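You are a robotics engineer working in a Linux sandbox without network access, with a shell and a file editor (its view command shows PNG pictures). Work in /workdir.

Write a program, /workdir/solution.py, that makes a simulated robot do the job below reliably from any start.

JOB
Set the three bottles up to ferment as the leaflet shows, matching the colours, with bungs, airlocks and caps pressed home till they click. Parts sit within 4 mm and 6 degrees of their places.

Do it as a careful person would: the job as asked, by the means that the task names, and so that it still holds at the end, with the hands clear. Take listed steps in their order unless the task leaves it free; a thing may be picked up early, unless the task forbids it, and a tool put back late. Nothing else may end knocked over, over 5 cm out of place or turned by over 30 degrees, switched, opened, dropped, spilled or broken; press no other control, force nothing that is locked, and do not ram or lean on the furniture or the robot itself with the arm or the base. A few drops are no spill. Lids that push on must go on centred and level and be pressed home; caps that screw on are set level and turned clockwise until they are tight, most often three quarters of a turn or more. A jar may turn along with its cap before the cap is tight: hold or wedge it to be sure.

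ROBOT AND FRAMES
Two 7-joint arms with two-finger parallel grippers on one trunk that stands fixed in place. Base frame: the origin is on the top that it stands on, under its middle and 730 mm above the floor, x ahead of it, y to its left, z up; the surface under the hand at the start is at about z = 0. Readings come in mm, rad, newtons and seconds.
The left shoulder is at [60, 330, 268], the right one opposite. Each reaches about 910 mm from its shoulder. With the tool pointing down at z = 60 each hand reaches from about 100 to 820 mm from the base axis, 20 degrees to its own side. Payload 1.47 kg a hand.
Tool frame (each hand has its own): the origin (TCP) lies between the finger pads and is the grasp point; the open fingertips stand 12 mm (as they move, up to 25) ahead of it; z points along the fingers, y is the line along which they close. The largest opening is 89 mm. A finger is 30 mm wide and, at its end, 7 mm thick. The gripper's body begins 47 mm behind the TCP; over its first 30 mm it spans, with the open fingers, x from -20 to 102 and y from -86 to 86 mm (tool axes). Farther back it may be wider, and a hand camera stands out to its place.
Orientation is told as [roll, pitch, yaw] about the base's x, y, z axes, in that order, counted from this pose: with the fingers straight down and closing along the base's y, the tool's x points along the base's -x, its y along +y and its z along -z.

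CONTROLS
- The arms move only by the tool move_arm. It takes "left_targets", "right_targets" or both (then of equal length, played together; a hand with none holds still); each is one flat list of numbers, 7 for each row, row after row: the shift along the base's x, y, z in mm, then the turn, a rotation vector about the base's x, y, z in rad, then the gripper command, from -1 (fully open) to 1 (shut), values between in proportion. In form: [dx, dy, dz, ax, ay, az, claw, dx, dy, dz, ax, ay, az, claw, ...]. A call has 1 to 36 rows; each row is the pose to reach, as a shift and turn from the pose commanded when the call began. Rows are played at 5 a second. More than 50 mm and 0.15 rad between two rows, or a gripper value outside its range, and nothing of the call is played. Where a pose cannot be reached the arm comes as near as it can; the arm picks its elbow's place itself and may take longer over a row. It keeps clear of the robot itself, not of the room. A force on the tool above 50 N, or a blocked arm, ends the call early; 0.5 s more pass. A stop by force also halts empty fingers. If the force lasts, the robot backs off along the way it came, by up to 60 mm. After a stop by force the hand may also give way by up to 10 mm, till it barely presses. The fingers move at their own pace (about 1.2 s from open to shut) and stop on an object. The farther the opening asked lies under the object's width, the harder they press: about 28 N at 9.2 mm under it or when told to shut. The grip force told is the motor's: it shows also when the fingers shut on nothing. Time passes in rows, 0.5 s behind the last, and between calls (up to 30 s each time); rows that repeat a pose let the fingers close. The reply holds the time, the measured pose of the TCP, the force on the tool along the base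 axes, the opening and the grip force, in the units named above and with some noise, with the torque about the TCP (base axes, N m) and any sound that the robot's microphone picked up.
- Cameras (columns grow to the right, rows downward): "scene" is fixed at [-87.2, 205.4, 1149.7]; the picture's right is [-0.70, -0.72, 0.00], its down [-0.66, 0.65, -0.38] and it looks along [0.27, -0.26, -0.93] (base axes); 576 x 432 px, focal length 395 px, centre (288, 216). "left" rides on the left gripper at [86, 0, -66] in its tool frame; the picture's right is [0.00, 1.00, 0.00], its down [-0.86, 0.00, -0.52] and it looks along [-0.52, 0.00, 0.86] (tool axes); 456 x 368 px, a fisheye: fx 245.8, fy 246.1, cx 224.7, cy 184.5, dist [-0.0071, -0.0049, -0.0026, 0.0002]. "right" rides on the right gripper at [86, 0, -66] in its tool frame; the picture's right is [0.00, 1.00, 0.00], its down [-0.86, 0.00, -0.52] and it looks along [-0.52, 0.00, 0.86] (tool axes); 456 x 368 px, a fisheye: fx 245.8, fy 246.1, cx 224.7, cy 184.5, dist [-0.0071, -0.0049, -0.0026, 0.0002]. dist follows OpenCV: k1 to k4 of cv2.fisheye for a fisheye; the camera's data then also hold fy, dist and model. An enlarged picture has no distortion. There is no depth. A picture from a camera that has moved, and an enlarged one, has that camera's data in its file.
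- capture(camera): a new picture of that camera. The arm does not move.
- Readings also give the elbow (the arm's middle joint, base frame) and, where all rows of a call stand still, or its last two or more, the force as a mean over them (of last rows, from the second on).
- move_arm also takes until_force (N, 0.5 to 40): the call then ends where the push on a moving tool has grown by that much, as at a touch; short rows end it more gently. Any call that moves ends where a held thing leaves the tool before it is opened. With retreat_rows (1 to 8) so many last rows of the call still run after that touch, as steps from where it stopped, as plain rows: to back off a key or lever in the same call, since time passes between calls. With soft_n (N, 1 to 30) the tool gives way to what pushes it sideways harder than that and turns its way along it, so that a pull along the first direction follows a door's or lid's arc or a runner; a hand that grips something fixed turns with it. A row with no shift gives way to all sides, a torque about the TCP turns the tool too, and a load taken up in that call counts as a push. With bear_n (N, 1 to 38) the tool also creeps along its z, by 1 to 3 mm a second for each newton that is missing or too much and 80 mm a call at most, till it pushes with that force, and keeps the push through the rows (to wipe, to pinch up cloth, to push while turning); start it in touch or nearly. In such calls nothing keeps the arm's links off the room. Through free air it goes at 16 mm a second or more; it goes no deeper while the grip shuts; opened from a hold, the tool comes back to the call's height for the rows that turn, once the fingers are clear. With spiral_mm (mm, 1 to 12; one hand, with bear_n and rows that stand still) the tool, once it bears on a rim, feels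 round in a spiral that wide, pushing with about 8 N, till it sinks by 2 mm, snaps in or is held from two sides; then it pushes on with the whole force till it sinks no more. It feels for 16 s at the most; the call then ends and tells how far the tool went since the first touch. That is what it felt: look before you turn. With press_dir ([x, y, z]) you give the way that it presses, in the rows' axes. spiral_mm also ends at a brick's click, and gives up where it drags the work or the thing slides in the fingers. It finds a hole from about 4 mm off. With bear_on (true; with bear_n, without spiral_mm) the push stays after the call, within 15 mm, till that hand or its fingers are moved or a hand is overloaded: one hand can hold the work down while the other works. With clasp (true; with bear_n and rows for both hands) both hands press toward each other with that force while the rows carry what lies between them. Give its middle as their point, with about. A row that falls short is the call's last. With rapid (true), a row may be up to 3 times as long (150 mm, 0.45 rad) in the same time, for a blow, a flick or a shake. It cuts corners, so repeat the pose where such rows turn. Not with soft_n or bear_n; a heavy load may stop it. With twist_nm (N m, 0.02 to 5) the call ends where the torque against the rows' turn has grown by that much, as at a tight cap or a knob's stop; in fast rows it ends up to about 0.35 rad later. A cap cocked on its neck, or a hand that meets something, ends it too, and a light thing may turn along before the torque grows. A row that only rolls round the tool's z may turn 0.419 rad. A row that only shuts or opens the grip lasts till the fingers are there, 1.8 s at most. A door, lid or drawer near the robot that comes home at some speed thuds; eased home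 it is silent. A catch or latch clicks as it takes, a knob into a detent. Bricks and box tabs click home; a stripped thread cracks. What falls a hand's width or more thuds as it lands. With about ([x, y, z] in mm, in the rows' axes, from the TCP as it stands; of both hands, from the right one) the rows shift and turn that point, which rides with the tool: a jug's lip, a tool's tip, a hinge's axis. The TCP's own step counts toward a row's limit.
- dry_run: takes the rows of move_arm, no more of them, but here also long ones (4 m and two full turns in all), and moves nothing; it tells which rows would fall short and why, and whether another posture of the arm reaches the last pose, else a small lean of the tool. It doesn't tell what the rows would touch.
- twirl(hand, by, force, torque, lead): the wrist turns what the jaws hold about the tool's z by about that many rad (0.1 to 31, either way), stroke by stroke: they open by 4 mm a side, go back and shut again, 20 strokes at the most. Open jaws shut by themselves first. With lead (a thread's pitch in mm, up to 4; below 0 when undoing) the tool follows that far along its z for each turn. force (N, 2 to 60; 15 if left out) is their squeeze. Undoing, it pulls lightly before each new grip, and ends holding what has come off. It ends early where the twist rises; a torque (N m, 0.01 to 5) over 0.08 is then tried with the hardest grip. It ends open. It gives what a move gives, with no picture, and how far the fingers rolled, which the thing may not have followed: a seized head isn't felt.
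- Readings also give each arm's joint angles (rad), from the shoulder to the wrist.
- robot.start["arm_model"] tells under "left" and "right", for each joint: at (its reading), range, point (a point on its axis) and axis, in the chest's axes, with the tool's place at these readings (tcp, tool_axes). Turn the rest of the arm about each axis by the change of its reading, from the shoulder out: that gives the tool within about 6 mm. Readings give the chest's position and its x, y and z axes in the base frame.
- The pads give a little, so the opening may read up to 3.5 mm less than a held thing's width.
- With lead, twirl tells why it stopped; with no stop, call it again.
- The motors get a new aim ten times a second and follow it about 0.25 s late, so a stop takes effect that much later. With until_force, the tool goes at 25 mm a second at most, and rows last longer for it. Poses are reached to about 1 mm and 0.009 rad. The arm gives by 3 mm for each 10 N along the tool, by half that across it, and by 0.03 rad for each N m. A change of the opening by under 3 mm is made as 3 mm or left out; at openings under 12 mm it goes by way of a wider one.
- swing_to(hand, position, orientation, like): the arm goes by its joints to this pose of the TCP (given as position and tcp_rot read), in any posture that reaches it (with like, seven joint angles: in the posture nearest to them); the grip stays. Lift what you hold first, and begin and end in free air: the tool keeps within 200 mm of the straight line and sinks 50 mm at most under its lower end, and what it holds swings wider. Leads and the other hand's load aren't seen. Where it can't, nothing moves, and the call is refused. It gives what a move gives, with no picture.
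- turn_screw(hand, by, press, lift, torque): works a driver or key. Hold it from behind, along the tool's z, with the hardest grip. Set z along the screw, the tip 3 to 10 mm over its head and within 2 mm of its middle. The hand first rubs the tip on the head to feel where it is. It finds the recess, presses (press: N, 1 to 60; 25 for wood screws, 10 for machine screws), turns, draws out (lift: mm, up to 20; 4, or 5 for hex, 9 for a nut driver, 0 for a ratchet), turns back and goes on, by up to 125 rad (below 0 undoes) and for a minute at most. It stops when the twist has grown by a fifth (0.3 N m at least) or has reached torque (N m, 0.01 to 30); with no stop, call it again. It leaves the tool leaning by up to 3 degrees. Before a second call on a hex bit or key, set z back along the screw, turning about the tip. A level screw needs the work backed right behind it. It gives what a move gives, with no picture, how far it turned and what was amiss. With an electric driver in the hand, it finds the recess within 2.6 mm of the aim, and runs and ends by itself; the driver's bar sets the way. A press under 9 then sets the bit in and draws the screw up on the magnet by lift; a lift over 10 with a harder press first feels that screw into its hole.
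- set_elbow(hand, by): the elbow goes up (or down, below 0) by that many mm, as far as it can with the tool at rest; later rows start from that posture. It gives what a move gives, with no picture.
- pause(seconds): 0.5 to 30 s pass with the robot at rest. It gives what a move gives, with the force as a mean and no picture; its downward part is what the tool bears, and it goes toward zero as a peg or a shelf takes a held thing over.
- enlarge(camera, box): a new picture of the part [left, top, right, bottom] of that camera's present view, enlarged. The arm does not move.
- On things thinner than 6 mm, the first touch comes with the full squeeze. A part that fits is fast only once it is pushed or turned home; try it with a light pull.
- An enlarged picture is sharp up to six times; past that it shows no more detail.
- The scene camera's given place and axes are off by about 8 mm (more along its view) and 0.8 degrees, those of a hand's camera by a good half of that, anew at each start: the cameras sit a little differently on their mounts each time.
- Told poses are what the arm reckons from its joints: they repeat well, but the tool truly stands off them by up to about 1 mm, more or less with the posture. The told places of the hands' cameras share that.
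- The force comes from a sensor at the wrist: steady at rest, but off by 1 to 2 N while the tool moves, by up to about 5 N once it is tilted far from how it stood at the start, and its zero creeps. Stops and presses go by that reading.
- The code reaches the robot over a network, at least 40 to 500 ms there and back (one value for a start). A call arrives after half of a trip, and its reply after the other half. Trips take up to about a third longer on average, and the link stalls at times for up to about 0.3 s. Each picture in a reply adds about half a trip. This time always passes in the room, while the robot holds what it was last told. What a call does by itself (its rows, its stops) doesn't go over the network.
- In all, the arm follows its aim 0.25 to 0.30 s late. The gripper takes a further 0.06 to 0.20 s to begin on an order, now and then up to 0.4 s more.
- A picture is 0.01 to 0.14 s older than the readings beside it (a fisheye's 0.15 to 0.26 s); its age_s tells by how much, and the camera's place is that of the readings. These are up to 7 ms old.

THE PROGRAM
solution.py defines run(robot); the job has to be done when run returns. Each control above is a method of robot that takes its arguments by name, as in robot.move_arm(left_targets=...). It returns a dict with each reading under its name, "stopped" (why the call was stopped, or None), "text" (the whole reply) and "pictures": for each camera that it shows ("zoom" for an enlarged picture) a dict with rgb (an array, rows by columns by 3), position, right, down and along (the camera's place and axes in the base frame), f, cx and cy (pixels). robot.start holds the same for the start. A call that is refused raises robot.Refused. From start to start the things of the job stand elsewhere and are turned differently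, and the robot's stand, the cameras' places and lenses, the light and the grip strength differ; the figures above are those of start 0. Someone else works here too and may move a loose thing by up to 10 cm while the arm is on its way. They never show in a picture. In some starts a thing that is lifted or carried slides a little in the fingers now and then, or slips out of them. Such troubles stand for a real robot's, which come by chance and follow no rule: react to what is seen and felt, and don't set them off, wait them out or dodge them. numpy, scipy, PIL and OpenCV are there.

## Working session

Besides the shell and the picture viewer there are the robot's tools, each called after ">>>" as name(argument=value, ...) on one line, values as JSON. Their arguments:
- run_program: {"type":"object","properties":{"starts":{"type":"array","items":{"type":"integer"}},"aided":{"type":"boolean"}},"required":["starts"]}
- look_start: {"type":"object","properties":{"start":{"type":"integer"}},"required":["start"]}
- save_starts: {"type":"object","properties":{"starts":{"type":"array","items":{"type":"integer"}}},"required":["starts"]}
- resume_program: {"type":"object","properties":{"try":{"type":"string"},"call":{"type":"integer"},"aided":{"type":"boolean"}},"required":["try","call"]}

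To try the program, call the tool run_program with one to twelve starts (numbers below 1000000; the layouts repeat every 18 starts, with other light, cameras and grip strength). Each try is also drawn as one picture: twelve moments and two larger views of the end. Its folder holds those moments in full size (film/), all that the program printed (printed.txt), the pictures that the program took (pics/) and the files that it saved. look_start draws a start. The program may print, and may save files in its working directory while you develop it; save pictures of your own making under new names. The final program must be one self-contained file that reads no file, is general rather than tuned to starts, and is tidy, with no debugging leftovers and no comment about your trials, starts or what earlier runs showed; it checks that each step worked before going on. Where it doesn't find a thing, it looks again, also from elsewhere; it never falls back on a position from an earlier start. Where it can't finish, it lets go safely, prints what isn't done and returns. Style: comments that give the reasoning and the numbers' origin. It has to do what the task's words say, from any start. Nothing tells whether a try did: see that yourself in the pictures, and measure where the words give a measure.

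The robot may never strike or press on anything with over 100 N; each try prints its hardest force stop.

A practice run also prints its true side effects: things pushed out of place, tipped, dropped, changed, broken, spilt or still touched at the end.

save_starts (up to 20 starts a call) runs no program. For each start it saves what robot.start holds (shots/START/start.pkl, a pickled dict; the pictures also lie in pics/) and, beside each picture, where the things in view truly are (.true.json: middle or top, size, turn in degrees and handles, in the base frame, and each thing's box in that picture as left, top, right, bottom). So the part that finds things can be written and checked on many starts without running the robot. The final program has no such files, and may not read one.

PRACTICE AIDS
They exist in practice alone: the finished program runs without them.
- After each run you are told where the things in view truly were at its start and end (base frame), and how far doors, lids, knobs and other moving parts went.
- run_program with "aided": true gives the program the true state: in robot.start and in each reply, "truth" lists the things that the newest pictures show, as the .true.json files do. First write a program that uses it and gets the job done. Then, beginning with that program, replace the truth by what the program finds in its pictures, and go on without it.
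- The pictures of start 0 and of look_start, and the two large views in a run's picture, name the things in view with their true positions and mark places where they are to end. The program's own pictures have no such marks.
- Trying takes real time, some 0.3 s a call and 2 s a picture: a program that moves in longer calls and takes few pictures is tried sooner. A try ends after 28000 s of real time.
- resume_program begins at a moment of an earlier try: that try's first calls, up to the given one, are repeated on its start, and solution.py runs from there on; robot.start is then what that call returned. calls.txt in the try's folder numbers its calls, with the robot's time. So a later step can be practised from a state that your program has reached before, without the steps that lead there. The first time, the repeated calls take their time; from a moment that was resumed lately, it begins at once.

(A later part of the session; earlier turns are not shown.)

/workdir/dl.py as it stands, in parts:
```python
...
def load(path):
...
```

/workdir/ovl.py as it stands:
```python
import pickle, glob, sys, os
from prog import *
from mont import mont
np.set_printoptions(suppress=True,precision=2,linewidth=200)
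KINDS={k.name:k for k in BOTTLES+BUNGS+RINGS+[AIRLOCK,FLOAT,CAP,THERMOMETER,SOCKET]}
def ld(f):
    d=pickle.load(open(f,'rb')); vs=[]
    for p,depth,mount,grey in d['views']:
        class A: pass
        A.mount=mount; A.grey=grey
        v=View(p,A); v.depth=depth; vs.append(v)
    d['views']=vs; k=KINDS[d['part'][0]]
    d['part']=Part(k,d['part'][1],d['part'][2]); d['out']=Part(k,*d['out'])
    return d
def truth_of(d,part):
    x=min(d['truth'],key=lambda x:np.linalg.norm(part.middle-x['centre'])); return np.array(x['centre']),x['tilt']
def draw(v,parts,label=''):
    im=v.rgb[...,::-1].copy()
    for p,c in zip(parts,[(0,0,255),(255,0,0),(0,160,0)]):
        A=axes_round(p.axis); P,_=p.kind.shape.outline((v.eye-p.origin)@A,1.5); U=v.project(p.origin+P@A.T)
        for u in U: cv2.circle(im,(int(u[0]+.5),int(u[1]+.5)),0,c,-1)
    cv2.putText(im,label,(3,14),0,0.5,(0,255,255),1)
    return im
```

```bash
cd /workdir; cat src/i_job.py; cat tail_dev.py; cat build.py
```

```text
# ---------------------------------------------------------------------------- the job

SQUEEZE = 9.5  # an opening this far under a part's width gives the full grip
# Where to try once a part has come down on the rim, in tolerances of the seat: along the
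# camera's line of sight first, where a picture tells least, then across it.
OFFSETS = [(0, 0), (0, 0), (1, 0), (-1, 0), (0, 1), (0, -1), (2, 0), (-2, 0), (3, 0), (-3, 0)]
PATIENCE = 10  # mishaps in a row, with no part put in its place between them
MOST_STEPS = 150  # the job itself has 16 moves and 9 presses
PLACES = [f"to the {ring.name}" for ring in RINGS] + ["to the socket"]


class Job(Surveyor):
    def __init__(self, robot):
        super().__init__(robot)
        self.current = None  # the move that is under way
        self.doubted = None  # the stack at which a step has begun and not ended well

    def approach(self, arm, stance):
        self.take_turn(arm, stance.posture)
        arm.way_out = arm.position[2]

    def rise(self, arm):
        """Leave a place straight upward."""
        height, arm.way_out = arm.way_out, None
        if height is not None:
            arm.move(arm.position + UP * max(height - arm.position[2], 0), step=25, hold=2)

    def holds(self, move):
        """Whether the pads are on something as wide as the part; they give by up to 3.5."""
        arm = move.arm
        return -5 < arm.opening - move.pick.hold.width < 3 and arm.reading("grasp_force") > 8

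    def check_grip(self, move):
        if not self.holds(move):
            raise Mishap(f"the {move.part.kind.name} is not in the fingers")

    def fetch(self, move):
        """Look at a part from above and from near, grip it, and lift it.

        Tells whether it could: seen from near, the part may be the other way round, or
        leave the fingers no room.
        """
        arm, part, stance, hold = move.arm, move.part, move.pick, move.pick.hold
        bench = self.scene.bench
        arm.set_opening(hold.width + 2 * GAP)
        self.approach(arm, stance)
        views = [self.review(arm)]
        position, axes = stance.pose_at(part)
        hover = UP * min(part.heights[1] + 38 - position[2], stance.rise)
        arm.move(position + hover, axes, hold=2)
        views.append(self.enlarge(arm, corners_round([part, flipped(part)], 10)))
        views = [self.screened(view, part) for view in views]
        seen, _ = recognise([part], views[1:], bench)
        if not confirm(seen, views[1:], bench, (4, 2, 1)):  # it has been moved since
            self.miss(part)
        if seen.kind in HOLLOW and looks_hollow(seen, views[1]):
            seen = flipped(seen)
        if seen.axis @ part.axis < 0.9 or length(seen.middle - part.middle) > 7:
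            print(f"the {part.kind.name} lies otherwise than it seemed")
            self.rise(arm)
            part.take_pose(seen)
            self.tell_ends(part)
            return False
        part.take_pose(measure(seen, views, bench)[0])
        position, axes = stance.pose_at(part)
        if hand_room(position[None], axes[None], hold.width, self.obstacles(arm, part)).min() < -1:
            self.rise(arm)
            return False
        if length((position - arm.position)[:2]) > 1.5:
            arm.move(position + hover, axes)
        if arm.move(position, axes, until_force=6):
            if arm.position[2] > position[2] + 2.5:
                raise Mishap(f"the fingers met something beside the {part.kind.name}")
            arm.move(arm.position + UP * 2)
        arm.set_opening(max(hold.width - SQUEEZE, 0))
        self.check_grip(move)
        off = part.into(*arm.measured()).at(hold.contact) - hold.part.at(hold.contact)
        arm.load = hold.part.moved(off * [1, 0, 1])  # the pads have centred it between them
        self.scene.loose.remove(part)
        self.rise(arm)
        self.check_grip(move)
        self.measure_load(arm, self.enlarge(arm, corners_round([arm.carried()], 10)))
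        return True

    def measure_load(self, arm, view):
        """See how the load sits: it can slide and turn between the pads, but not across them.

        The camera tells its distance poorly, so it counts as having slid only if that fits
        clearly better. Against the room, a clear part is not lighter than its background.
        """
        view.screen([])
        position, axes = arm.measured()
        load = arm.carried()
        cue = "glass" if load.kind is AIRLOCK else None
        found, support = fit(load, [view], 0.7, (0.005, 0.01, 0.005), (1.5, 0.8), cue, axes)
        slid, better = fit(load, [view], (3, 0.7, 3), (0.01, 0.08, 0.01), (6, 3, 1.5, 0.8), cue, axes)
        if better > support + 0.12:
            found, support = slid, better
        if support < 0.35:  # stray edges alone give 0.2
            raise Mishap(f"the {load.kind.name} has shifted in the fingers")
        if support > 0.45:
            arm.load = found.into(position, axes)

    def bring(self, arm, target, share=1.0, **manner):
        """Move so that the load takes the target's pose, by what the joints measure now."""
        position, axes = arm.measured()
        load = arm.carried()
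        twist = np.cross(load.axis, target.axis)
        twist = turn(twist * (length(twist) > 0.012))  # less than that is the joints' play
        shift = target.origin - position - twist @ (load.origin - position)
        return arm.move(arm.position + share * shift, twist @ arm.axes, **manner)

    def measure_seat(self, move, i, views):
        """Take a picture of the load together with its seat, so that the camera's errors cancel."""
        arm, seat = move.arm, self.scene.seat_of(i)
        self.check_grip(move)
        load, rim = arm.carried(), np.append(seat.origin[:2], SEATS[move.part.kind.family].entry)
        reach = min(seat.kind.shape.radius, 38 if seat.kind in RINGS else 20) + 8
        around = level(np.arange(8) * np.pi / 4) * reach
        view = self.enlarge(arm, np.vstack([rim + around, rim + around - UP * 15,
                                            corners_round([load], 5)]))
        self.measure_load(arm, view)
        views.append(self.screened(view, seat))
        found, support = fit(seat, views[-2:], (2, 2, 0.7), 0, (4, 2, 1))
        if support > 0.3:
            seat.origin = np.append(found.origin[:2], seat.origin[2])
        return support

    def insert(self, move, i):
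        """Lower the load into its seat. If it stops on the rim, lift it and try a little aside."""
        arm, kind, views = move.arm, move.part.kind, []
        seat = SEATS[kind.family]
        self.approach(arm, move.place)
        if self.measure_seat(move, i, views) < 0.3:
            raise Mishap(f"the {self.scene.seat_of(i).kind.name} is not where it was")
        for offset in OFFSETS:
            self.bring(arm, self.scene.target(kind, i, seat.entry + 12), step=20, hold=2)
            self.measure_seat(move, i, views)
            aside = turn(UP * heading_and_tilt(arm.axes)[0])[:, :2] @ offset * seat.tolerance
            target = self.scene.target(kind, i, seat.entry + 4).moved(aside)
            for share in (1, 0.6, 0.6, 0.6):  # the arm overshoots by 0.5 where it turns back
                self.bring(arm, target, share, hold=1)
                if length((arm.carried().origin - target.origin)[:2]) < 0.3 * seat.tolerance:
                    break
            self.check_grip(move)
            self.link.sounds.clear()
            bottom = seat.release - (0 if kind is FLOAT else 4)
            for force in (5, 12):  # a touch first; more only for a part that is in and rubs
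                arm.move(arm.position - UP * (arm.carried().origin[2] - bottom), step=3,
                         until_force=force)
                depth = seat.entry - arm.carried().origin[2]
                if depth > seat.entry - seat.release - 3.2:
                    return
                if depth < 4:
                    break
            self.check_grip(move)
        raise Mishap(f"the {kind.name} does not go into its place")

    def let_go(self, move):
        move.arm.load = None
        move.arm.set_opening(move.pick.hold.width + 2 * GAP)
        self.rise(move.arm)

    def check_placed(self, arm, part, i):
        """See that the top part of a stack sits in its place, within the job's 4 mm.

        Where one picture leaves a doubt, more are taken from other sides.
        """
        views = []
        for heading in (None, -70, 70, 0):
            if heading is not None:
                self.hover(arm, part.origin, 340, heading)
            views.append(self.enlarge(arm, corners_round([part], 12)))
            views[-1].screen([])
            twist, limit = (0.1, 4) if len(views) > 2 else (0, 2.5)
            found, support = fit(part, views, (2, 2, 3), twist, (8, 4, 1.5))
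            if support > 0.3 and length(found.middle - part.middle) < limit:
                return
        self.scene.stacks[i].remove(part)
        if support < 0.5:
            raise Mishap(f"the {part.kind.name} is not in its place")
        print(f"the {part.kind.name} sits askew, and is taken up anew")
        self.scene.loose.append(Part(part.kind, found.origin, found.axis))

    def set_down(self, move, target):
        """Lower the load till it rests, and let it go."""
        arm = move.arm
        for height, step in ((35, 20), (-4, 4)):
            if self.bring(arm, target.moved(UP * height), step=step, until_force=4):
                break
        rest = arm.carried()
        self.let_go(move)
        self.scene.loose.append(replace(rest, detours=move.part.detours + 1, vetted=True))

    def put_aside(self, move):
        arm = move.arm
        self.approach(arm, move.place)
        self.check_grip(move)
        self.review(arm)
        self.measure_load(arm, self.enlarge(arm, corners_round([arm.carried()], 10)))
        self.set_down(move, move.target)

    def press(self, part, i):
        """Press a push fit home with the fingertips: a grip would slide at 24 N."""
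        opening = 14  # the tips then span the hole of a bung and the mouth of an airlock
        top = part.kind.shape.length
        hold = Hold(Part(part.kind, UP * (fingertip(opening) + top), -UP), top, 0, opening, 0)
        others = [other for other in self.scene.parts() if other is not part]
        options = []
        for arm in self.arms:
            obstacles = self.scene.obstacles(arm, others)
            idle = np.abs(arm.posture - arm.parked).max() < 0.1
            options += [(stance.cost + 2 * idle, arm, stance) for stance in
                        stances(arm, part, [hold], obstacles, part.heights[1] + 45).values()]
        if not options:
            raise Mishap(f"no hand can press the {part.kind.name}")
        _, arm, stance = min(options, key=lambda option: option[0])
        arm.set_opening(opening)
        self.approach(arm, stance)
        position, axes = stance.pose_at(part)
        # They click at 5 to 35 N. The arm gives 1 mm for 1.7 N, so 34 mm is way enough; the
        # stop comes 0.3 s late, so the harder pushes go slower.
        felt = False
        for force, step in ((22, 2), (33, 1.3), (40, 1.2)):
            arm.move(position + UP * 4, axes, step=25)
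            self.link.sounds.clear()
            felt |= arm.move(position - UP * 34, step=step, until_force=force)
            part.pressed = self.link.clicked()
            if part.pressed or not felt:
                break
        part.presses += 1
        self.rise(arm)
        if part.pressed:
            part.origin[2] = SEATS[part.kind.family].home
        elif felt:
            print(f"the {part.kind.name} did not click")
            self.check_placed(arm, part, i)
        else:
            self.scene.stacks[i].remove(part)
            raise Mishap(f"the {part.kind.name} is not in its place")

    def recheck(self, i):
        """Look whether the top part of a stack is still there."""
        for part in self.scene.stacks[i][-1:]:
            arm = min(self.arms, key=lambda arm: length(arm.chain.foot - part.origin))
            self.travel(self.other(arm), self.other(arm).parked)
            self.hover(arm, part.origin, 340, 0)
            self.check_placed(arm, part, i)

    def put_on_stack(self, move, i):
        kind, seat = move.part.kind, SEATS[move.part.kind.family]
        self.link.sounds.clear()
        try:
            self.insert(move, i)
        except Mishap:
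            if self.holds(move) or move.arm.way_out is None:
                raise
            print(f"the {kind.name} slipped out of the fingers")  # perhaps into its place
        part = self.scene.target(kind, i, seat.release if seat.clicks else seat.home)
        part.pressed = self.link.clicked()
        self.scene.stacks[i].append(part)
        self.let_go(move)
        self.check_placed(move.arm, part, i)

    def step(self):
        """Press one part, or make one move. Tells whether there was anything left to do."""
        self.current = None
        if self.doubted is not None:
            self.recheck(self.doubted)
            self.doubted = None
        for i, stack in enumerate(self.scene.stacks):
            if stack and stack[-1] in self.scene.unpressed() and stack[-1].presses < 3:
                self.doubted = i
                self.press(stack[-1], i)
                self.doubted = None
                return True
        if not self.scene.undone():
            return False
        move, i = self.scene.next_move()
        print(f"taking the {move.part.kind.name} " + ("aside" if i is None else PLACES[i]))
        self.current = move
        if not self.fetch(move):
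            self.scene.failed.append((move, 3))
        elif i is None:
            self.put_aside(move)
        else:
            self.doubted = i
            self.put_on_stack(move, i)
            self.doubted = None
        return True

    def recover(self):
        """Get the hands free and out from between the things."""
        for arm in self.arms:
            holds = arm.load is not None and self.holds(self.current)
            if not holds:
                arm.load = None
                if arm.reading("grasp_force") > 8:
                    arm.set_opening(min(arm.opening + 2 * GAP, FULL_OPENING))
            self.rise(arm)
            if holds:
                self.approach(arm, self.current.pick)
                self.set_down(self.current, self.current.part)
            arm.set_opening(FULL_OPENING)

    def left_to_do(self):
        if self.scene is None:
            return ["everything, as the top could not be surveyed"]
        return ([f"pressing the {part.kind.name} till it clicks" for part in self.scene.unpressed()]
                + [f"taking the {kind.name} {PLACES[i]}" for kind, i in sum(self.scene.undone(), [])])

    def work(self):
        """Go on step by step; after a mishap, look at the top again, each time from elsewhere."""
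        upset, stale, mishaps, least = False, True, 0, np.inf
        for _ in range(MOST_STEPS):
            try:
                if upset:
                    self.recover()
                    upset = False
                if stale:
                    self.survey((mishaps + 1) % 3 - 1)
                    stale = False
                elif not self.step():
                    return
            except Mishap as mishap:
                print(mishap)
                blocked = isinstance(mishap, Blocked)
                if self.current and not (upset or stale):  # a slip says little against a move
                    self.scene.failed.append((self.current, 9 if blocked else 3))
                upset, mishaps = True, mishaps + 1
                stale |= not blocked or mishaps % 3 == 0
            if self.scene and len(sum(self.scene.undone(), [])) < least:
                mishaps, least = 0, len(sum(self.scene.undone(), []))
            if mishaps >= PATIENCE:
                return

    def finish(self):
        """Put down whatever is held, and take the hands away."""
        with suppress(Mishap):
            self.recover()
        for arm in self.arms:
            with suppress(Mishap):
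                if arm.load:  # it could not be put back: lower it till it rests on something
                    arm.way_out = arm.position[2]
                    arm.move(arm.position - UP * (arm.carried().heights[0] + 5), until_force=4)
                    self.let_go(self.current)
                self.travel(arm, arm.parked)


def run(robot):
    job = Job(robot)
    job.work()
    job.finish()
    left = job.left_to_do()
    print("not done: " + "; ".join(left) if left else "done")
import pickle, time, sys, traceback, os
np.set_printoptions(suppress=True, precision=1, linewidth=200)
_run = run
RESUMES = [('021_start300', 405, True), ('021_start303', 371, True)]
def run(robot):
    global fit
    log = open('log.txt', 'w', buffering=1); os.makedirs('ov', exist_ok=True)
    T = dict(n=0, truth=[], t0=time.time(), k=0)
    def L(*a): print(f"[{T['n']}]", *a, file=log)
    call = Link.call
    def c(self, control, **a):
        T['n'] += 1
        try: r = call(self, control, **a)
        except Mishap as e: T['n'] -= 1; L('REFUSED', control, e); raise
        if r.get('truth'): T['truth'] = r['truth']
        if control in ('move_arm', 'swing_to'):
            h = a.get('hand') or ('left' if 'left_targets' in a else 'right')
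            what = f"swing to {np.array(a['position'])}" if control == 'swing_to' else f"move {np.array(a[h+'_targets'][-7:-4])} rot {np.degrees(np.linalg.norm(a[h+'_targets'][-4:-1])):.1f} uf={a.get('until_force')}"
            L(h[0].upper(), what, f"t={r['t']} at {np.array(r[h+'_position'])} w={r[h+'_width']} g={r[h+'_grasp_force']} F={r[h+'_wrist_force']}", 'STOP ' + str(r['stopped'])[:110] if r['stopped'] else '', 'HEARD ' + str(r['heard']) if r.get('heard') else '')
        return r
    Link.call = c
    vi = View.__init__
    def v(self, picture, arm, b=None): vi(self, picture, arm, b); self.picture = picture
    View.__init__ = v
    _fit = fit
    def f(part, views, *a, **k):
        out, sup = _fit(part, views, *a, **k)
        who = sys._getframe(1).f_code.co_name
        if who == 'measure': who = sys._getframe(2).f_code.co_name
        if who == 'confirm': who = sys._getframe(3).f_code.co_name
        if who == 'rated': who = sys._getframe(4).f_code.co_name if len(views) == 1 and k.get('_') is None and sys._getframe(3).f_locals.get('others') is None else ''
        if who in ('fetch', 'measure_load', 'measure_seat', 'review', 'tell_ends') or who.startswith('check'):
            tr = ''
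            if T['truth']:
                x = min(T['truth'], key=lambda x: np.linalg.norm(out.middle - x['centre'])); tr = f"| vs {x['name']} {out.middle - x['centre']} tilt {x['tilt']}"
            L('  FIT', who, part.kind.name, f"sup {sup:.2f} d={out.middle - part.middle} dang={np.degrees(angle_between(out.axis, part.axis)):.1f} o={out.origin} tilt={np.degrees(angle_between(out.axis, UP)):.1f}", tr)
            if who != 'review' or sup < 0.55:
                w = views[-1]; T['k'] += 1; im = w.rgb[..., ::-1].copy()
                A = axes_round(out.axis); P, _ = out.kind.shape.outline((w.eye - out.origin) @ A, 1.5); P = out.origin + P @ A.T; U = w.project(P)
                for u, s in zip(U, w.shows(P, U)): cv2.circle(im, (int(u[0] + .5), int(u[1] + .5)), 0, (255, 255, 0) if s else (0, 0, 255), -1)
                name = f"ov/{T['n']:03d}_{who[-6:]}_{part.kind.family}"
                if os.path.exists(name + '.jpg'): name += '_b'
                cv2.imwrite(name + '.jpg', im)
                pickle.dump(dict(views=[(x.picture, x.depth, x.arm.mount, x.arm.grey) for x in views], part=(part.kind.name, part.origin, part.axis), out=(out.origin, out.axis), a=a, k=k, truth=T['truth']), open(name + '.pkl', 'wb'))
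        return out, sup
    fit = f
    def wrap_method(cls, name, show):
        m = getattr(cls, name)
        def g(self, *a, **k):
            t = time.time()
            try: r = m(self, *a, **k)
            except Mishap as e: L('MISHAP in', name, e); raise
            L('==', name, f'{time.time() - t:.0f}s', show(self, a, r)); return r
        setattr(cls, name, g)
    def say(s, a, r):
        m, i = r; t = [np.degrees(heading_and_tilt(st.pose_at(p)[1])).round() for p, st in ((m.part, m.pick), (m.target, m.place))]
        return f"{m.arm.name} {m.part.kind.name} {m.part.middle} -> {i} {m.target.middle} cost {m.cost:.1f} head/tilt {t} contact {m.pick.hold.contact} hc {m.pick.hold.cost}"
    wrap_method(Scene, 'next_move', say)
    wrap_method(Job, 'survey', lambda s, a, r: ' '.join(f"{p.kind.name}{p.middle}/{np.degrees(angle_between(p.axis, UP)):.0f}" for p in s.scene.loose) + f" mounts {[x.mount * [1, 1, 1, 57.3, 57.3, 57.3] for x in s.arms]}")
    for n in ('fetch', 'insert', 'press', 'put_aside', 'set_down', 'check_placed', 'recover'): wrap_method(Job, n, lambda s, a, r: r)
    global REPORT
    def REPORT(*a):
        if a[0] == 'hollow': L('  HOLLOW', a[1].kind.name, a[1].middle, a[1].axis, f'{a[2]:.3f}')
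    ww = Journey.winding_way
    def w2(s, *a):
        t = time.time(); r = ww(s, *a); L('WINDING', f'{time.time() - t:.0f}s', None if r is None else len(r)); return r
    Journey.winding_way = w2
    sw = Job.sweep
    def sweep(s, arm, shift=0):
        views = sw(s, arm, shift)
        if s.scene: pickle.dump(dict(views=[(x.picture, x.robot_balls) for x in views], mount=arm.mount, grey=arm.grey, truth=T['truth']), open(f"st/sweep{T['n']:03d}.pkl", 'wb'))
        return views
    Job.sweep = sweep
    step = Job.step
    def dump(p): return (p.kind.name, p.origin, p.axis, p.vetted, p.detours, p.pressed)
    KINDS = {k.name: k for k in BOTTLES + BUNGS + RINGS + [AIRLOCK, FLOAT, CAP, THERMOMETER, SOCKET]}
    def undump(t): return Part(KINDS[t[0]], *t[1:])
    def saving_step(s):
        b = s.scene.bench; os.makedirs('st', exist_ok=True)
        pickle.dump(dict(start={k: v for k, v in s.link.robot.start.items()} if T['n'] < 0 else None, loose=[dump(p) for p in s.scene.loose], stacks=[[dump(p) for p in st] for st in s.scene.stacks], rings=[dump(p) for p in b.rings], socket=dump(b.socket),
                         boxes=[(x.centre, x.half, x.axes) for x in [b.rack] + b.leaflet], pegs=b.pegs,
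                         arms=[dict(position=a.position, axes=a.axes, asked_opening=a.asked_opening, mount=a.mount, grey=a.grey, way_out=a.way_out) for a in s.arms], readings={k: v for k, v in s.link.readings.items() if k not in ('pictures', 'truth')}), open(f"st/{T['n']:03d}.pkl", 'wb'))
        return step(s)
    Job.step = saving_step
    RESUME = next((r for r in RESUMES if robot.start['t'] > 1 and abs(pickle.load(open(f'/workdir/runs/{r[0]}/st/{r[1]:03d}.pkl', 'rb'))['readings']['t'] - robot.start['t']) < 3), None)
    if RESUME:
        D = pickle.load(open(f'/workdir/runs/{RESUME[0]}/st/{RESUME[1]:03d}.pkl', 'rb')); S = pickle.load(open(f'/workdir/runs/{RESUME[0]}/st/start.pkl', 'rb')); T['n'] = RESUME[1]
        class Rb:
            start = S
            def __getattr__(self, k): return getattr(robot0, k)
        robot0, robot = robot, Rb()
        def resumed(s, shift):
            Job.survey = survey; s.link.readings.update(D['readings'])
            for a, d in zip(s.arms, D['arms']): a.__dict__.update(d)
            b = Bench([undump(t) for t in D['rings']], [a.chain.foot for a in s.arms]); b.socket = undump(D['socket']); b.pegs = D['pegs']; b.rack, *b.leaflet = [Box(*x) for x in D['boxes']]
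            s.scene = Scene(s.arms, b); s.scene.loose = [undump(t) for t in D['loose']]; s.scene.stacks = [[undump(t) for t in st] for st in D['stacks']]
            if RESUME[2]: s.survey(0)
        survey = Job.survey; Job.survey = resumed
    else: S = dict(robot.start)
    os.makedirs('st', exist_ok=True); pickle.dump(S, open('st/start.pkl', 'wb'))
    try: _run(robot)
    except Exception: traceback.print_exc(file=log); raise
    finally: import resource; L('END real', round(time.time() - T['t0']), 'MB', resource.getrusage(0).ru_maxrss // 1024)
import sys,glob
s=''.join(open(f).read() for f in sorted(glob.glob('/workdir/src/*.py'))).rstrip()+'\n'
open('/workdir/prog.py','w').write(s)
if len(sys.argv)>1 and sys.argv[1]!='final': s+=''.join('\n\n'+open(f).read() for f in sys.argv[1:])
if len(sys.argv)>1: open('/workdir/solution.py','w').write(s)
```

```bash
cd /workdir; cat t29.py; python3 t29.py 'runs/02[45]*' | cut -c1-220 | tail -30
```

```text
import re,glob,collections,sys
R=collections.defaultdict(collections.Counter); P=collections.defaultdict(collections.Counter); C=collections.defaultdict(collections.Counter)
for f in sorted(sum((glob.glob(f'runs/{g}/log.txt') for g in sys.argv[1:]),[])):
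    for l in open(f):
        m=re.search(r'next_move \d+s \w+ (.*?) \[',l)
        if m: kind=m[1].split()[-1]; n=0; p=0; c=0
        if 'uf=5 ' in l: n+=1
        if re.search('uf=(22|33|40) ',l): p+=1
        if 'FIT check_placed' in l: c+=1
        if '== insert' in l: R[kind][n]+=1
        if 'MISHAP in insert' in l: R[kind]['fail']+=1
        if '== press' in l: P[kind][p]+=1; p=0
        if '== check_placed' in l: C[kind][c]+=1; c=0
for k in R: print(k,'descents',dict(R[k]),'pushes',dict(P[k]),'looks',dict(C[k]))
```

```bash
cd /workdir; grep -n "next_move.* cap " runs/025_start313/log.txt | cut -c1-220; awk '/next_move.* cap /{c++} c==1' runs/025_start313/log.txt | cut -c1-230 | head -90
```

```text
642:[484] == next_move 1s right cap [ 478.7 -301.5    7. ] -> 2 [ 389.6 -104.6  239.5] cost 2.8 head/tilt [array([45.,  0.]), array([90.,  0.])] contact 7.5 hc 0.0
703:[526] == next_move 2s left cap [ 493.2 -114.4    6.8] -> 0 [390.1 105.5 239.5] cost 5.3 head/tilt [array([45.,  0.]), array([45.,  0.])] contact 7.5 hc 1.0
757:[565] MISHAP in next_move no cap is to be seen
794:[613] == next_move 2s left cap [ 196.8 -360.6    7.7] -> 1 [389.6   0.  239.5] cost 11.8 head/tilt [array([-135.,   30.]), array([-105.,   30.])] contact 7.5 hc 2.5
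[484] == next_move 1s right cap [ 478.7 -301.5    7. ] -> 2 [ 389.6 -104.6  239.5] cost 2.8 head/tilt [array([45.,  0.]), array([90.,  0.])] contact 7.5 hc 0.0
[485] R move [0. 0. 0.] rot 0.0 uf=None t=797.0 at [ 265.4 -473.   479.8] w=47.6 g=0.0 F=[-0.1, 1.0, 0.7]  
[486] L swing to [439.  419.6 401. ] t=798.6 at [438.4 420.3 401.7] w=30.9 g=0.0 F=[-0.3, 1.0, 0.6]  
[487] L swing to [250.2 659.2 450. ] t=800.4 at [249.7 659.4 450.1] w=30.9 g=0.0 F=[0.0, 1.0, 0.8]  
[488] R swing to [ 478.7 -301.5  122. ] t=802.7 at [ 478.7 -301.6  121.4] w=47.6 g=0.0 F=[-0.3, 1.1, 0.8]  
[489] R move [0. 0. 0.] rot 0.0 uf=None t=803.5 at [ 478.5 -301.7  121.9] w=47.6 g=0.1 F=[-0.2, 1.1, 0.6]  
[490]   FIT review cap sup 0.94 d=[-2.5  2.6 -0.1] dang=0.0 o=[ 476.2 -298.9   -0.7] tilt=0.0 | vs dust cap [ 0.2  0.1 -1.2] tilt 0
[491] R move [ -2.5   2.6 -69.7] rot 0.0 uf=None t=805.0 at [ 475.8 -299.1   52.7] w=47.6 g=0.0 F=[0.0, 1.1, 0.7]  
[492]   FIT fetch cap sup 0.99 d=[ 0.2 -0.3 -0. ] dang=0.0 o=[ 476.4 -299.1   -0.7] tilt=0.0 | vs dust cap [ 0.4 -0.1 -1.2] tilt 0
[492]   FIT fetch cap sup 0.99 d=[-0. -0. -0.] dang=0.0 o=[ 476.4 -299.2   -0.7] tilt=0.0 | vs dust cap [ 0.4 -0.2 -1.2] tilt 0
[492]   HOLLOW cap [ 476.4 -299.2    6.8] [ 0. -0.  1.] 0.044
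[492]   FIT fetch cap sup 0.95 d=[-0.2  0.1 -0.1] dang=0.0 o=[ 476.2 -299.1   -0.8] tilt=0.0 | vs dust cap [ 0.2 -0.1 -1.3] tilt 0
[493] R move [  0.   -0.2 -26.1] rot 0.0 uf=6 t=806.9 at [ 476.3 -298.9   26.3] w=47.6 g=0.0 F=[-0.1, 0.9, 0.7]  
[494] R move [0. 0. 0.] rot 0.0 uf=None t=808.3 at [ 476.3 -298.9   26.4] w=38.8 g=23.5 F=[-0.3, 1.0, 1.0]  
[495] R move [ 0.   0.  95.8] rot 0.0 uf=None t=810.1 at [ 475.9 -299.2  122.1] w=38.8 g=23.4 F=[0.0, 0.7, 0.2]  
[496]   FIT measure_load cap sup 0.82 d=[-0.1  0.1 -0.1] dang=0.0 o=[ 475.6 -299.2   94.8] tilt=0.1 | vs dust cap [-0.4 -0.3 -0.7] tilt 0
[496]   FIT measure_load cap sup 0.81 d=[-0.3 -0.1 -0.4] dang=0.2 o=[ 475.4 -299.4   94.5] tilt=0.2 | vs dust cap [-0.5 -0.4 -1. ] tilt 0
[496] == fetch 14s True
[497] R swing to [ 389.6 -104.6  329. ] t=811.8 at [ 389.3 -104.4  329.1] w=38.8 g=23.9 F=[0.0, 0.9, 0.3]  
[498] R move [0. 0. 0.] rot 0.0 uf=None t=812.6 at [ 389.4 -104.9  329.3] w=38.8 g=22.9 F=[-0.3, 1.0, 0.6]  
[499]   FIT measure_load cap sup 0.86 d=[ 0.  -0.1 -0.1] dang=0.0 o=[ 389.3 -105.2  301.9] tilt=0.2 | vs dust cap [ 0.3 -0.2 -1.6] tilt 0
[499]   FIT measure_load cap sup 0.87 d=[ 0.1 -0.4 -0.4] dang=0.3 o=[ 389.3 -105.5  301.6] tilt=0.2 | vs dust cap [ 0.3 -0.5 -1.9] tilt 0
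[499]   FIT measure_seat airlock sup 0.97 d=[-0.   0.1 -0.1] dang=0.0 o=[ 389.6 -104.5  161.9] tilt=0.0 | vs airlock [ 0.6  0.5 -0.6] tilt 0
[500] R move [  0.3   0.7 -50.9] rot 0.0 uf=None t=814.4 at [ 389.7 -104.1  278. ] w=38.8 g=23.0 F=[0.5, 0.8, 0.4]  
[501]   FIT measure_load cap sup 0.84 d=[-0.1 -0.1  0.1] dang=0.0 o=[ 389.4 -104.5  250.7] tilt=0.2 | vs dust cap [ 0.4 -0.5 -0.8] tilt 0
[501]   FIT measure_load cap sup 0.85 d=[-0.1 -0.3 -0.1] dang=0.5 o=[ 389.4 -104.7  250.5] tilt=0.3 | vs dust cap [ 0.4 -0.7 -1. ] tilt 0
[501]   FIT measure_seat airlock sup 0.91 d=[-0.1  0.  -0.1] dang=0.0 o=[ 389.5 -104.5  161.9] tilt=0.0 | vs airlock [ 0.5  0.5 -0.6] tilt 0
[502] R move [ 0.1  0.  -7.7] rot 0.0 uf=None t=815.6 at [ 390.  -103.9  269.9] w=38.8 g=23.1 F=[-0.1, 1.1, 0.7]  
[503] R move [  0.    0.  -14.6] rot 0.0 uf=5 t=817.2 at [ 390.3 -103.6  264.3] w=38.8 g=23.1 F=[0.0, 1.0, 0.6] STOP stopped in row 5 (right hand): the force on the tool changed by as much as was asked; the commanded pose now l 
[504] R move [-0.5 -0.5 14. ] rot 0.0 uf=None t=818.5 at [ 389.4 -104.7  278.3] w=38.8 g=23.5 F=[0.1, 1.1, 0.6]  
[505]   FIT measure_load cap sup 0.44 d=[ 0.1  0.2 -0.1] dang=0.0 o=[ 389.2 -104.9  250.9] tilt=0.1 | vs dust cap [ 0.2 -0.9 -1.6] tilt 11
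[505]   FIT measure_load cap sup 0.83 d=[0.1 1.1 1.2] dang=6.1 o=[ 389.2 -104.8  252.2] tilt=6.0 | vs dust cap [ 0.2 -0.1 -0.3] tilt 11
[505]   FIT measure_seat airlock sup 0.78 d=[-0.2 -0.4 -0. ] dang=0.0 o=[ 389.4 -104.9  162. ] tilt=0.0 | vs airlock [ 0.4  0.1 -0.5] tilt 0
[506] R move [ 0.1 -2.8 -9.3] rot 5.9 uf=None t=819.6 at [ 390.1 -107.6  268.9] w=38.8 g=23.5 F=[-0.4, 0.8, 0.6]  
[507] R move [-0.4  0.1  0. ] rot 0.0 uf=None t=820.6 at [ 389.1 -106.9  268.8] w=38.8 g=23.8 F=[0.1, 0.7, 0.7]  
[508] R move [ 0.2 -0.3  0.1] rot 0.0 uf=None t=821.7 at [ 389.1 -106.9  268.8] w=38.8 g=23.2 F=[-0.2, 0.7, 0.5]  
[509] R move [ 0.2 -0.3  0.1] rot 0.0 uf=None t=822.7 at [ 389.7 -108.4  268.7] w=38.8 g=23.4 F=[-0.1, 0.8, 0.5]  
[510] R move [  0.    0.  -14.7] rot 0.0 uf=5 t=824.0 at [ 390.  -107.7  266.3] w=38.8 g=23.6 F=[-0.1, 1.0, 0.6] STOP stopped in row 4 (right hand): the force on the tool changed by as much as was asked; the commanded pose now l 
[511] R move [-0.6  0.4 10.7] rot 0.0 uf=None t=825.2 at [ 388.7 -107.3  277.4] w=38.8 g=23.0 F=[0.0, 0.7, 0.4]  
[512]   FIT measure_load cap sup 0.70 d=[ 0.  -0.2 -0.2] dang=0.1 o=[ 388.7 -105.   251.2] tilt=0.4 | vs dust cap [-0.3  0.  -0.3] tilt 2
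[512]   FIT measure_load cap sup 0.84 d=[-0.  -0.8 -1.3] dang=1.7 o=[ 388.7 -105.4  250.1] tilt=1.5 | vs dust cap [-0.4 -0.6 -1.4] tilt 2
[512]   FIT measure_seat airlock sup 0.83 d=[ 0.1  0.4 -0. ] dang=0.0 o=[ 389.4 -104.5  162. ] tilt=0.0 | vs airlock [ 0.4  0.5 -0.5] tilt 0
[513] R move [ 0.9  2.6 -7.1] rot 1.5 uf=None t=826.4 at [ 389.6 -104.8  269.9] w=38.8 g=23.2 F=[-0.1, 0.6, 0.7]  
[514] R move [  0.    0.  -14.6] rot 0.0 uf=5 t=827.9 at [ 390.2 -104.8  264.1] w=38.8 g=23.4 F=[-0.2, 1.1, 0.7] STOP stopped in row 5 (right hand): the force on the tool changed by as much as was asked; the commanded pose now l 
[515] R move [-0.5 -1.1 14.2] rot 0.0 uf=None t=829.1 at [ 389.2 -106.   279.4] w=38.8 g=23.4 F=[0.1, 1.0, 0.7]  
[516]   FIT measure_load cap sup 0.59 d=[0.  0.1 0.1] dang=0.1 o=[ 388.9 -104.8  252.2] tilt=0.3 | vs dust cap [-0.  -0.8 -1.3] tilt 8
[516]   FIT measure_load cap sup 0.87 d=[0.  0.6 1.1] dang=4.1 o=[ 388.9 -104.8  253.2] tilt=4.0 | vs dust cap [-0.  -0.2 -0.4] tilt 8
[516]   FIT measure_seat airlock sup 0.81 d=[ 0.1  0.1 -0. ] dang=0.0 o=[ 389.5 -104.4  162. ] tilt=0.0 | vs airlock [ 0.5  0.6 -0.5] tilt 0
[517] R move [  0.4  -2.5 -10.3] rot 4.0 uf=None t=830.3 at [ 389.4 -108.4  268.7] w=38.8 g=22.9 F=[-0.1, 1.0, 0.8]  
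[518] R move [  0.    0.  -14.6] rot 0.0 uf=5 t=832.2 at [ 389.7 -107.9  257.9] w=38.8 g=23.2 F=[0.2, 0.9, 1.4] STOP stopped in row 5 (right hand): the force on the tool changed by as much as was asked; the commanded pose now l 
[518] == insert 27s None
[519] R move [0. 0. 0.] rot 0.0 uf=None t=833.2 at [ 389.7 -107.9  257.9] w=47.9 g=0.0 F=[-0.1, 1.1, 0.5]  
[520] R move [ 0.   0.  71.1] rot 0.0 uf=None t=834.9 at [ 389.7 -108.7  329. ] w=47.9 g=0.0 F=[-0.2, 1.1, 0.7]  
[521]   FIT check_placed cap sup 0.99 d=[ 0.3 -0.1 -0.9] dang=0.0 o=[ 389.8 -104.5  231.1] tilt=0.0 | vs dust cap [ 0.8  0.5 -0.4] tilt 0
[521] == check_placed 1s None
[522] R move [0. 0. 0.] rot 0.0 uf=None t=836.5 at [ 389.7 -108.6  328.8] w=13.9 g=0.0 F=[0.2, 1.0, 0.7]  
[523] R swing to [ 389.5 -104.4  314. ] t=837.5 at [ 390.  -104.4  314.2] w=13.9 g=0.1 F=[0.2, 0.9, 0.3]  
[524] R move [  0.   0. -38.] rot 0.0 uf=None t=838.5 at [ 389.8 -104.3  276.2] w=13.9 g=0.2 F=[0.0, 0.8, 1.0]  
[525] R move [  0.   0. -38.] rot 0.0 uf=22 t=841.3 at [ 390.7 -103.9  270.4] w=13.9 g=0.3 F=[-0.2, 0.9, 1.3] STOP stopped in row 11 (right hand): the force on the tool changed by as much as was asked; the commanded pose now  HEAR
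[526] R move [ 0.   0.  43.6] rot 0.0 uf=None t=842.7 at [ 389.  -104.6  314.7] w=13.9 g=0.0 F=[-0.2, 1.2, 0.6]  
[526] == press 6s None
```

```bash
cd /workdir; cat t23.py | head -40; ls runs/025_start313/ov | sed -n '150,190p' | tr '\n' ' '; python3 - <<'E'
import pickle,glob
d=pickle.load(open(sorted(glob.glob('/workdir/runs/025_start313/ov/501*cap.pkl'))[0],'rb'))
print(d['truth'][:3]); print(d['a'],d['k'])
E
```

```text
# replay saved fits: support and error against the truth, by kind of use
from ovl import *
import collections
R=collections.defaultdict(list)
for f in sorted(sum((glob.glob(f'runs/{r}/ov/*{sys.argv[1]}*.pkl') for r in sys.argv[2:]),[])):
    d=ld(f)
    if not d['truth'] or f.endswith('_b.pkl'): continue
    out,s=fit(d["part"],d["views"],*d["a"][:3],cue=os.environ["CUE"]) if "CUE" in os.environ else fit(d["part"],d["views"],*d["a"],**d["k"]); e=out.middle-truth_of(d,d['part'])[0]
    if np.linalg.norm(d['part'].middle-truth_of(d,d['part'])[0])>8: continue
    R[os.path.basename(f)[:-4].split('_',1)[1]].append((s,np.linalg.norm(e[:2]),f.split('/')[1][9:]+':'+os.path.basename(f).split('_')[0]))
for k,v in sorted(R.items()):
    S,E=np.array([r[:2] for r in v]).T
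    print(k,len(v),'sup',np.percentile(S,[0,5,25,50]),'err',np.percentile(E,[50,75,95,100]),' '.join(f"{n}:{s:.2f}/{e:.1f}" for s,e,n in sorted(v)[:4]),'|',' '.join(f"{n}:{s:.2f}/{e:.1f}" for s,e,n in sorted(v,key=lambda r:-r[1])[:3]))
299_e_load_airlock.pkl 299_e_load_airlock_b.jpg 299_e_load_airlock_b.pkl 302_e_load_airlock.jpg 302_e_load_airlock.pkl 302_e_load_airlock_b.jpg 302_e_load_airlock_b.pkl 302_e_seat_bung.jpg 302_e_seat_bung.pkl 304_e_load_airlock.jpg 304_e_load_airlock.pkl 304_e_load_airlock_b.jpg 304_e_load_airlock_b.pkl 304_e_seat_bung.jpg 304_e_seat_bung.pkl 309_placed_airlock.jpg 309_placed_airlock.pkl 337_fetch_airlock.jpg 337_fetch_airlock.pkl 337_fetch_airlock_b.jpg 337_fetch_airlock_b.pkl 341_e_load_airlock.jpg 341_e_load_airlock.pkl 341_e_load_airlock_b.jpg 341_e_load_airlock_b.pkl 344_e_load_airlock.jpg 344_e_load_airlock.pkl 344_e_load_airlock_b.jpg 344_e_load_airlock_b.pkl 344_e_seat_bung.jpg 344_e_seat_bung.pkl 346_e_load_airlock.jpg 346_e_load_airlock.pkl 346_e_load_airlock_b.jpg 346_e_load_airlock_b.pkl 346_e_seat_bung.jpg 346_e_seat_bung.pkl 351_placed_airlock.jpg 351_placed_airlock.pkl 366_review_airlock.jpg 366_review_airlock.pkl [{'name': 'plum wine bottle', 'centre': [390.0, 105.0, 93.0], 'size': [62.0, 62.0, 150.0], 'yaw': 49.0, 'tilt': 0, 'foot_top_z': [18.0, 168.0]}, {'name': 'airlock float', 'centre': [391.0, 106.0, 213.0], 'size': [22.0, 22.0, 47.0], 'yaw': 4.0, 'tilt': 0, 'foot_top_z': [189.0, 236.0]}, {'name': 'cider bottle', 'centre': [389.0, 0.0, 93.0], 'size': [62.0, 62.0, 150.0], 'yaw': 175.0, 'tilt': 0, 'foot_top_z': [18.0, 168.0]}]
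(0.7, (0.005, 0.01, 0.005), (1.5, 0.8), None, array([[ 0.00220367,  0.99999558, -0.00199559],
       [ 0.99999557, -0.00219967,  0.0020044 ],
       [ 0.002     , -0.00199999, -0.999996  ]])) {}
```

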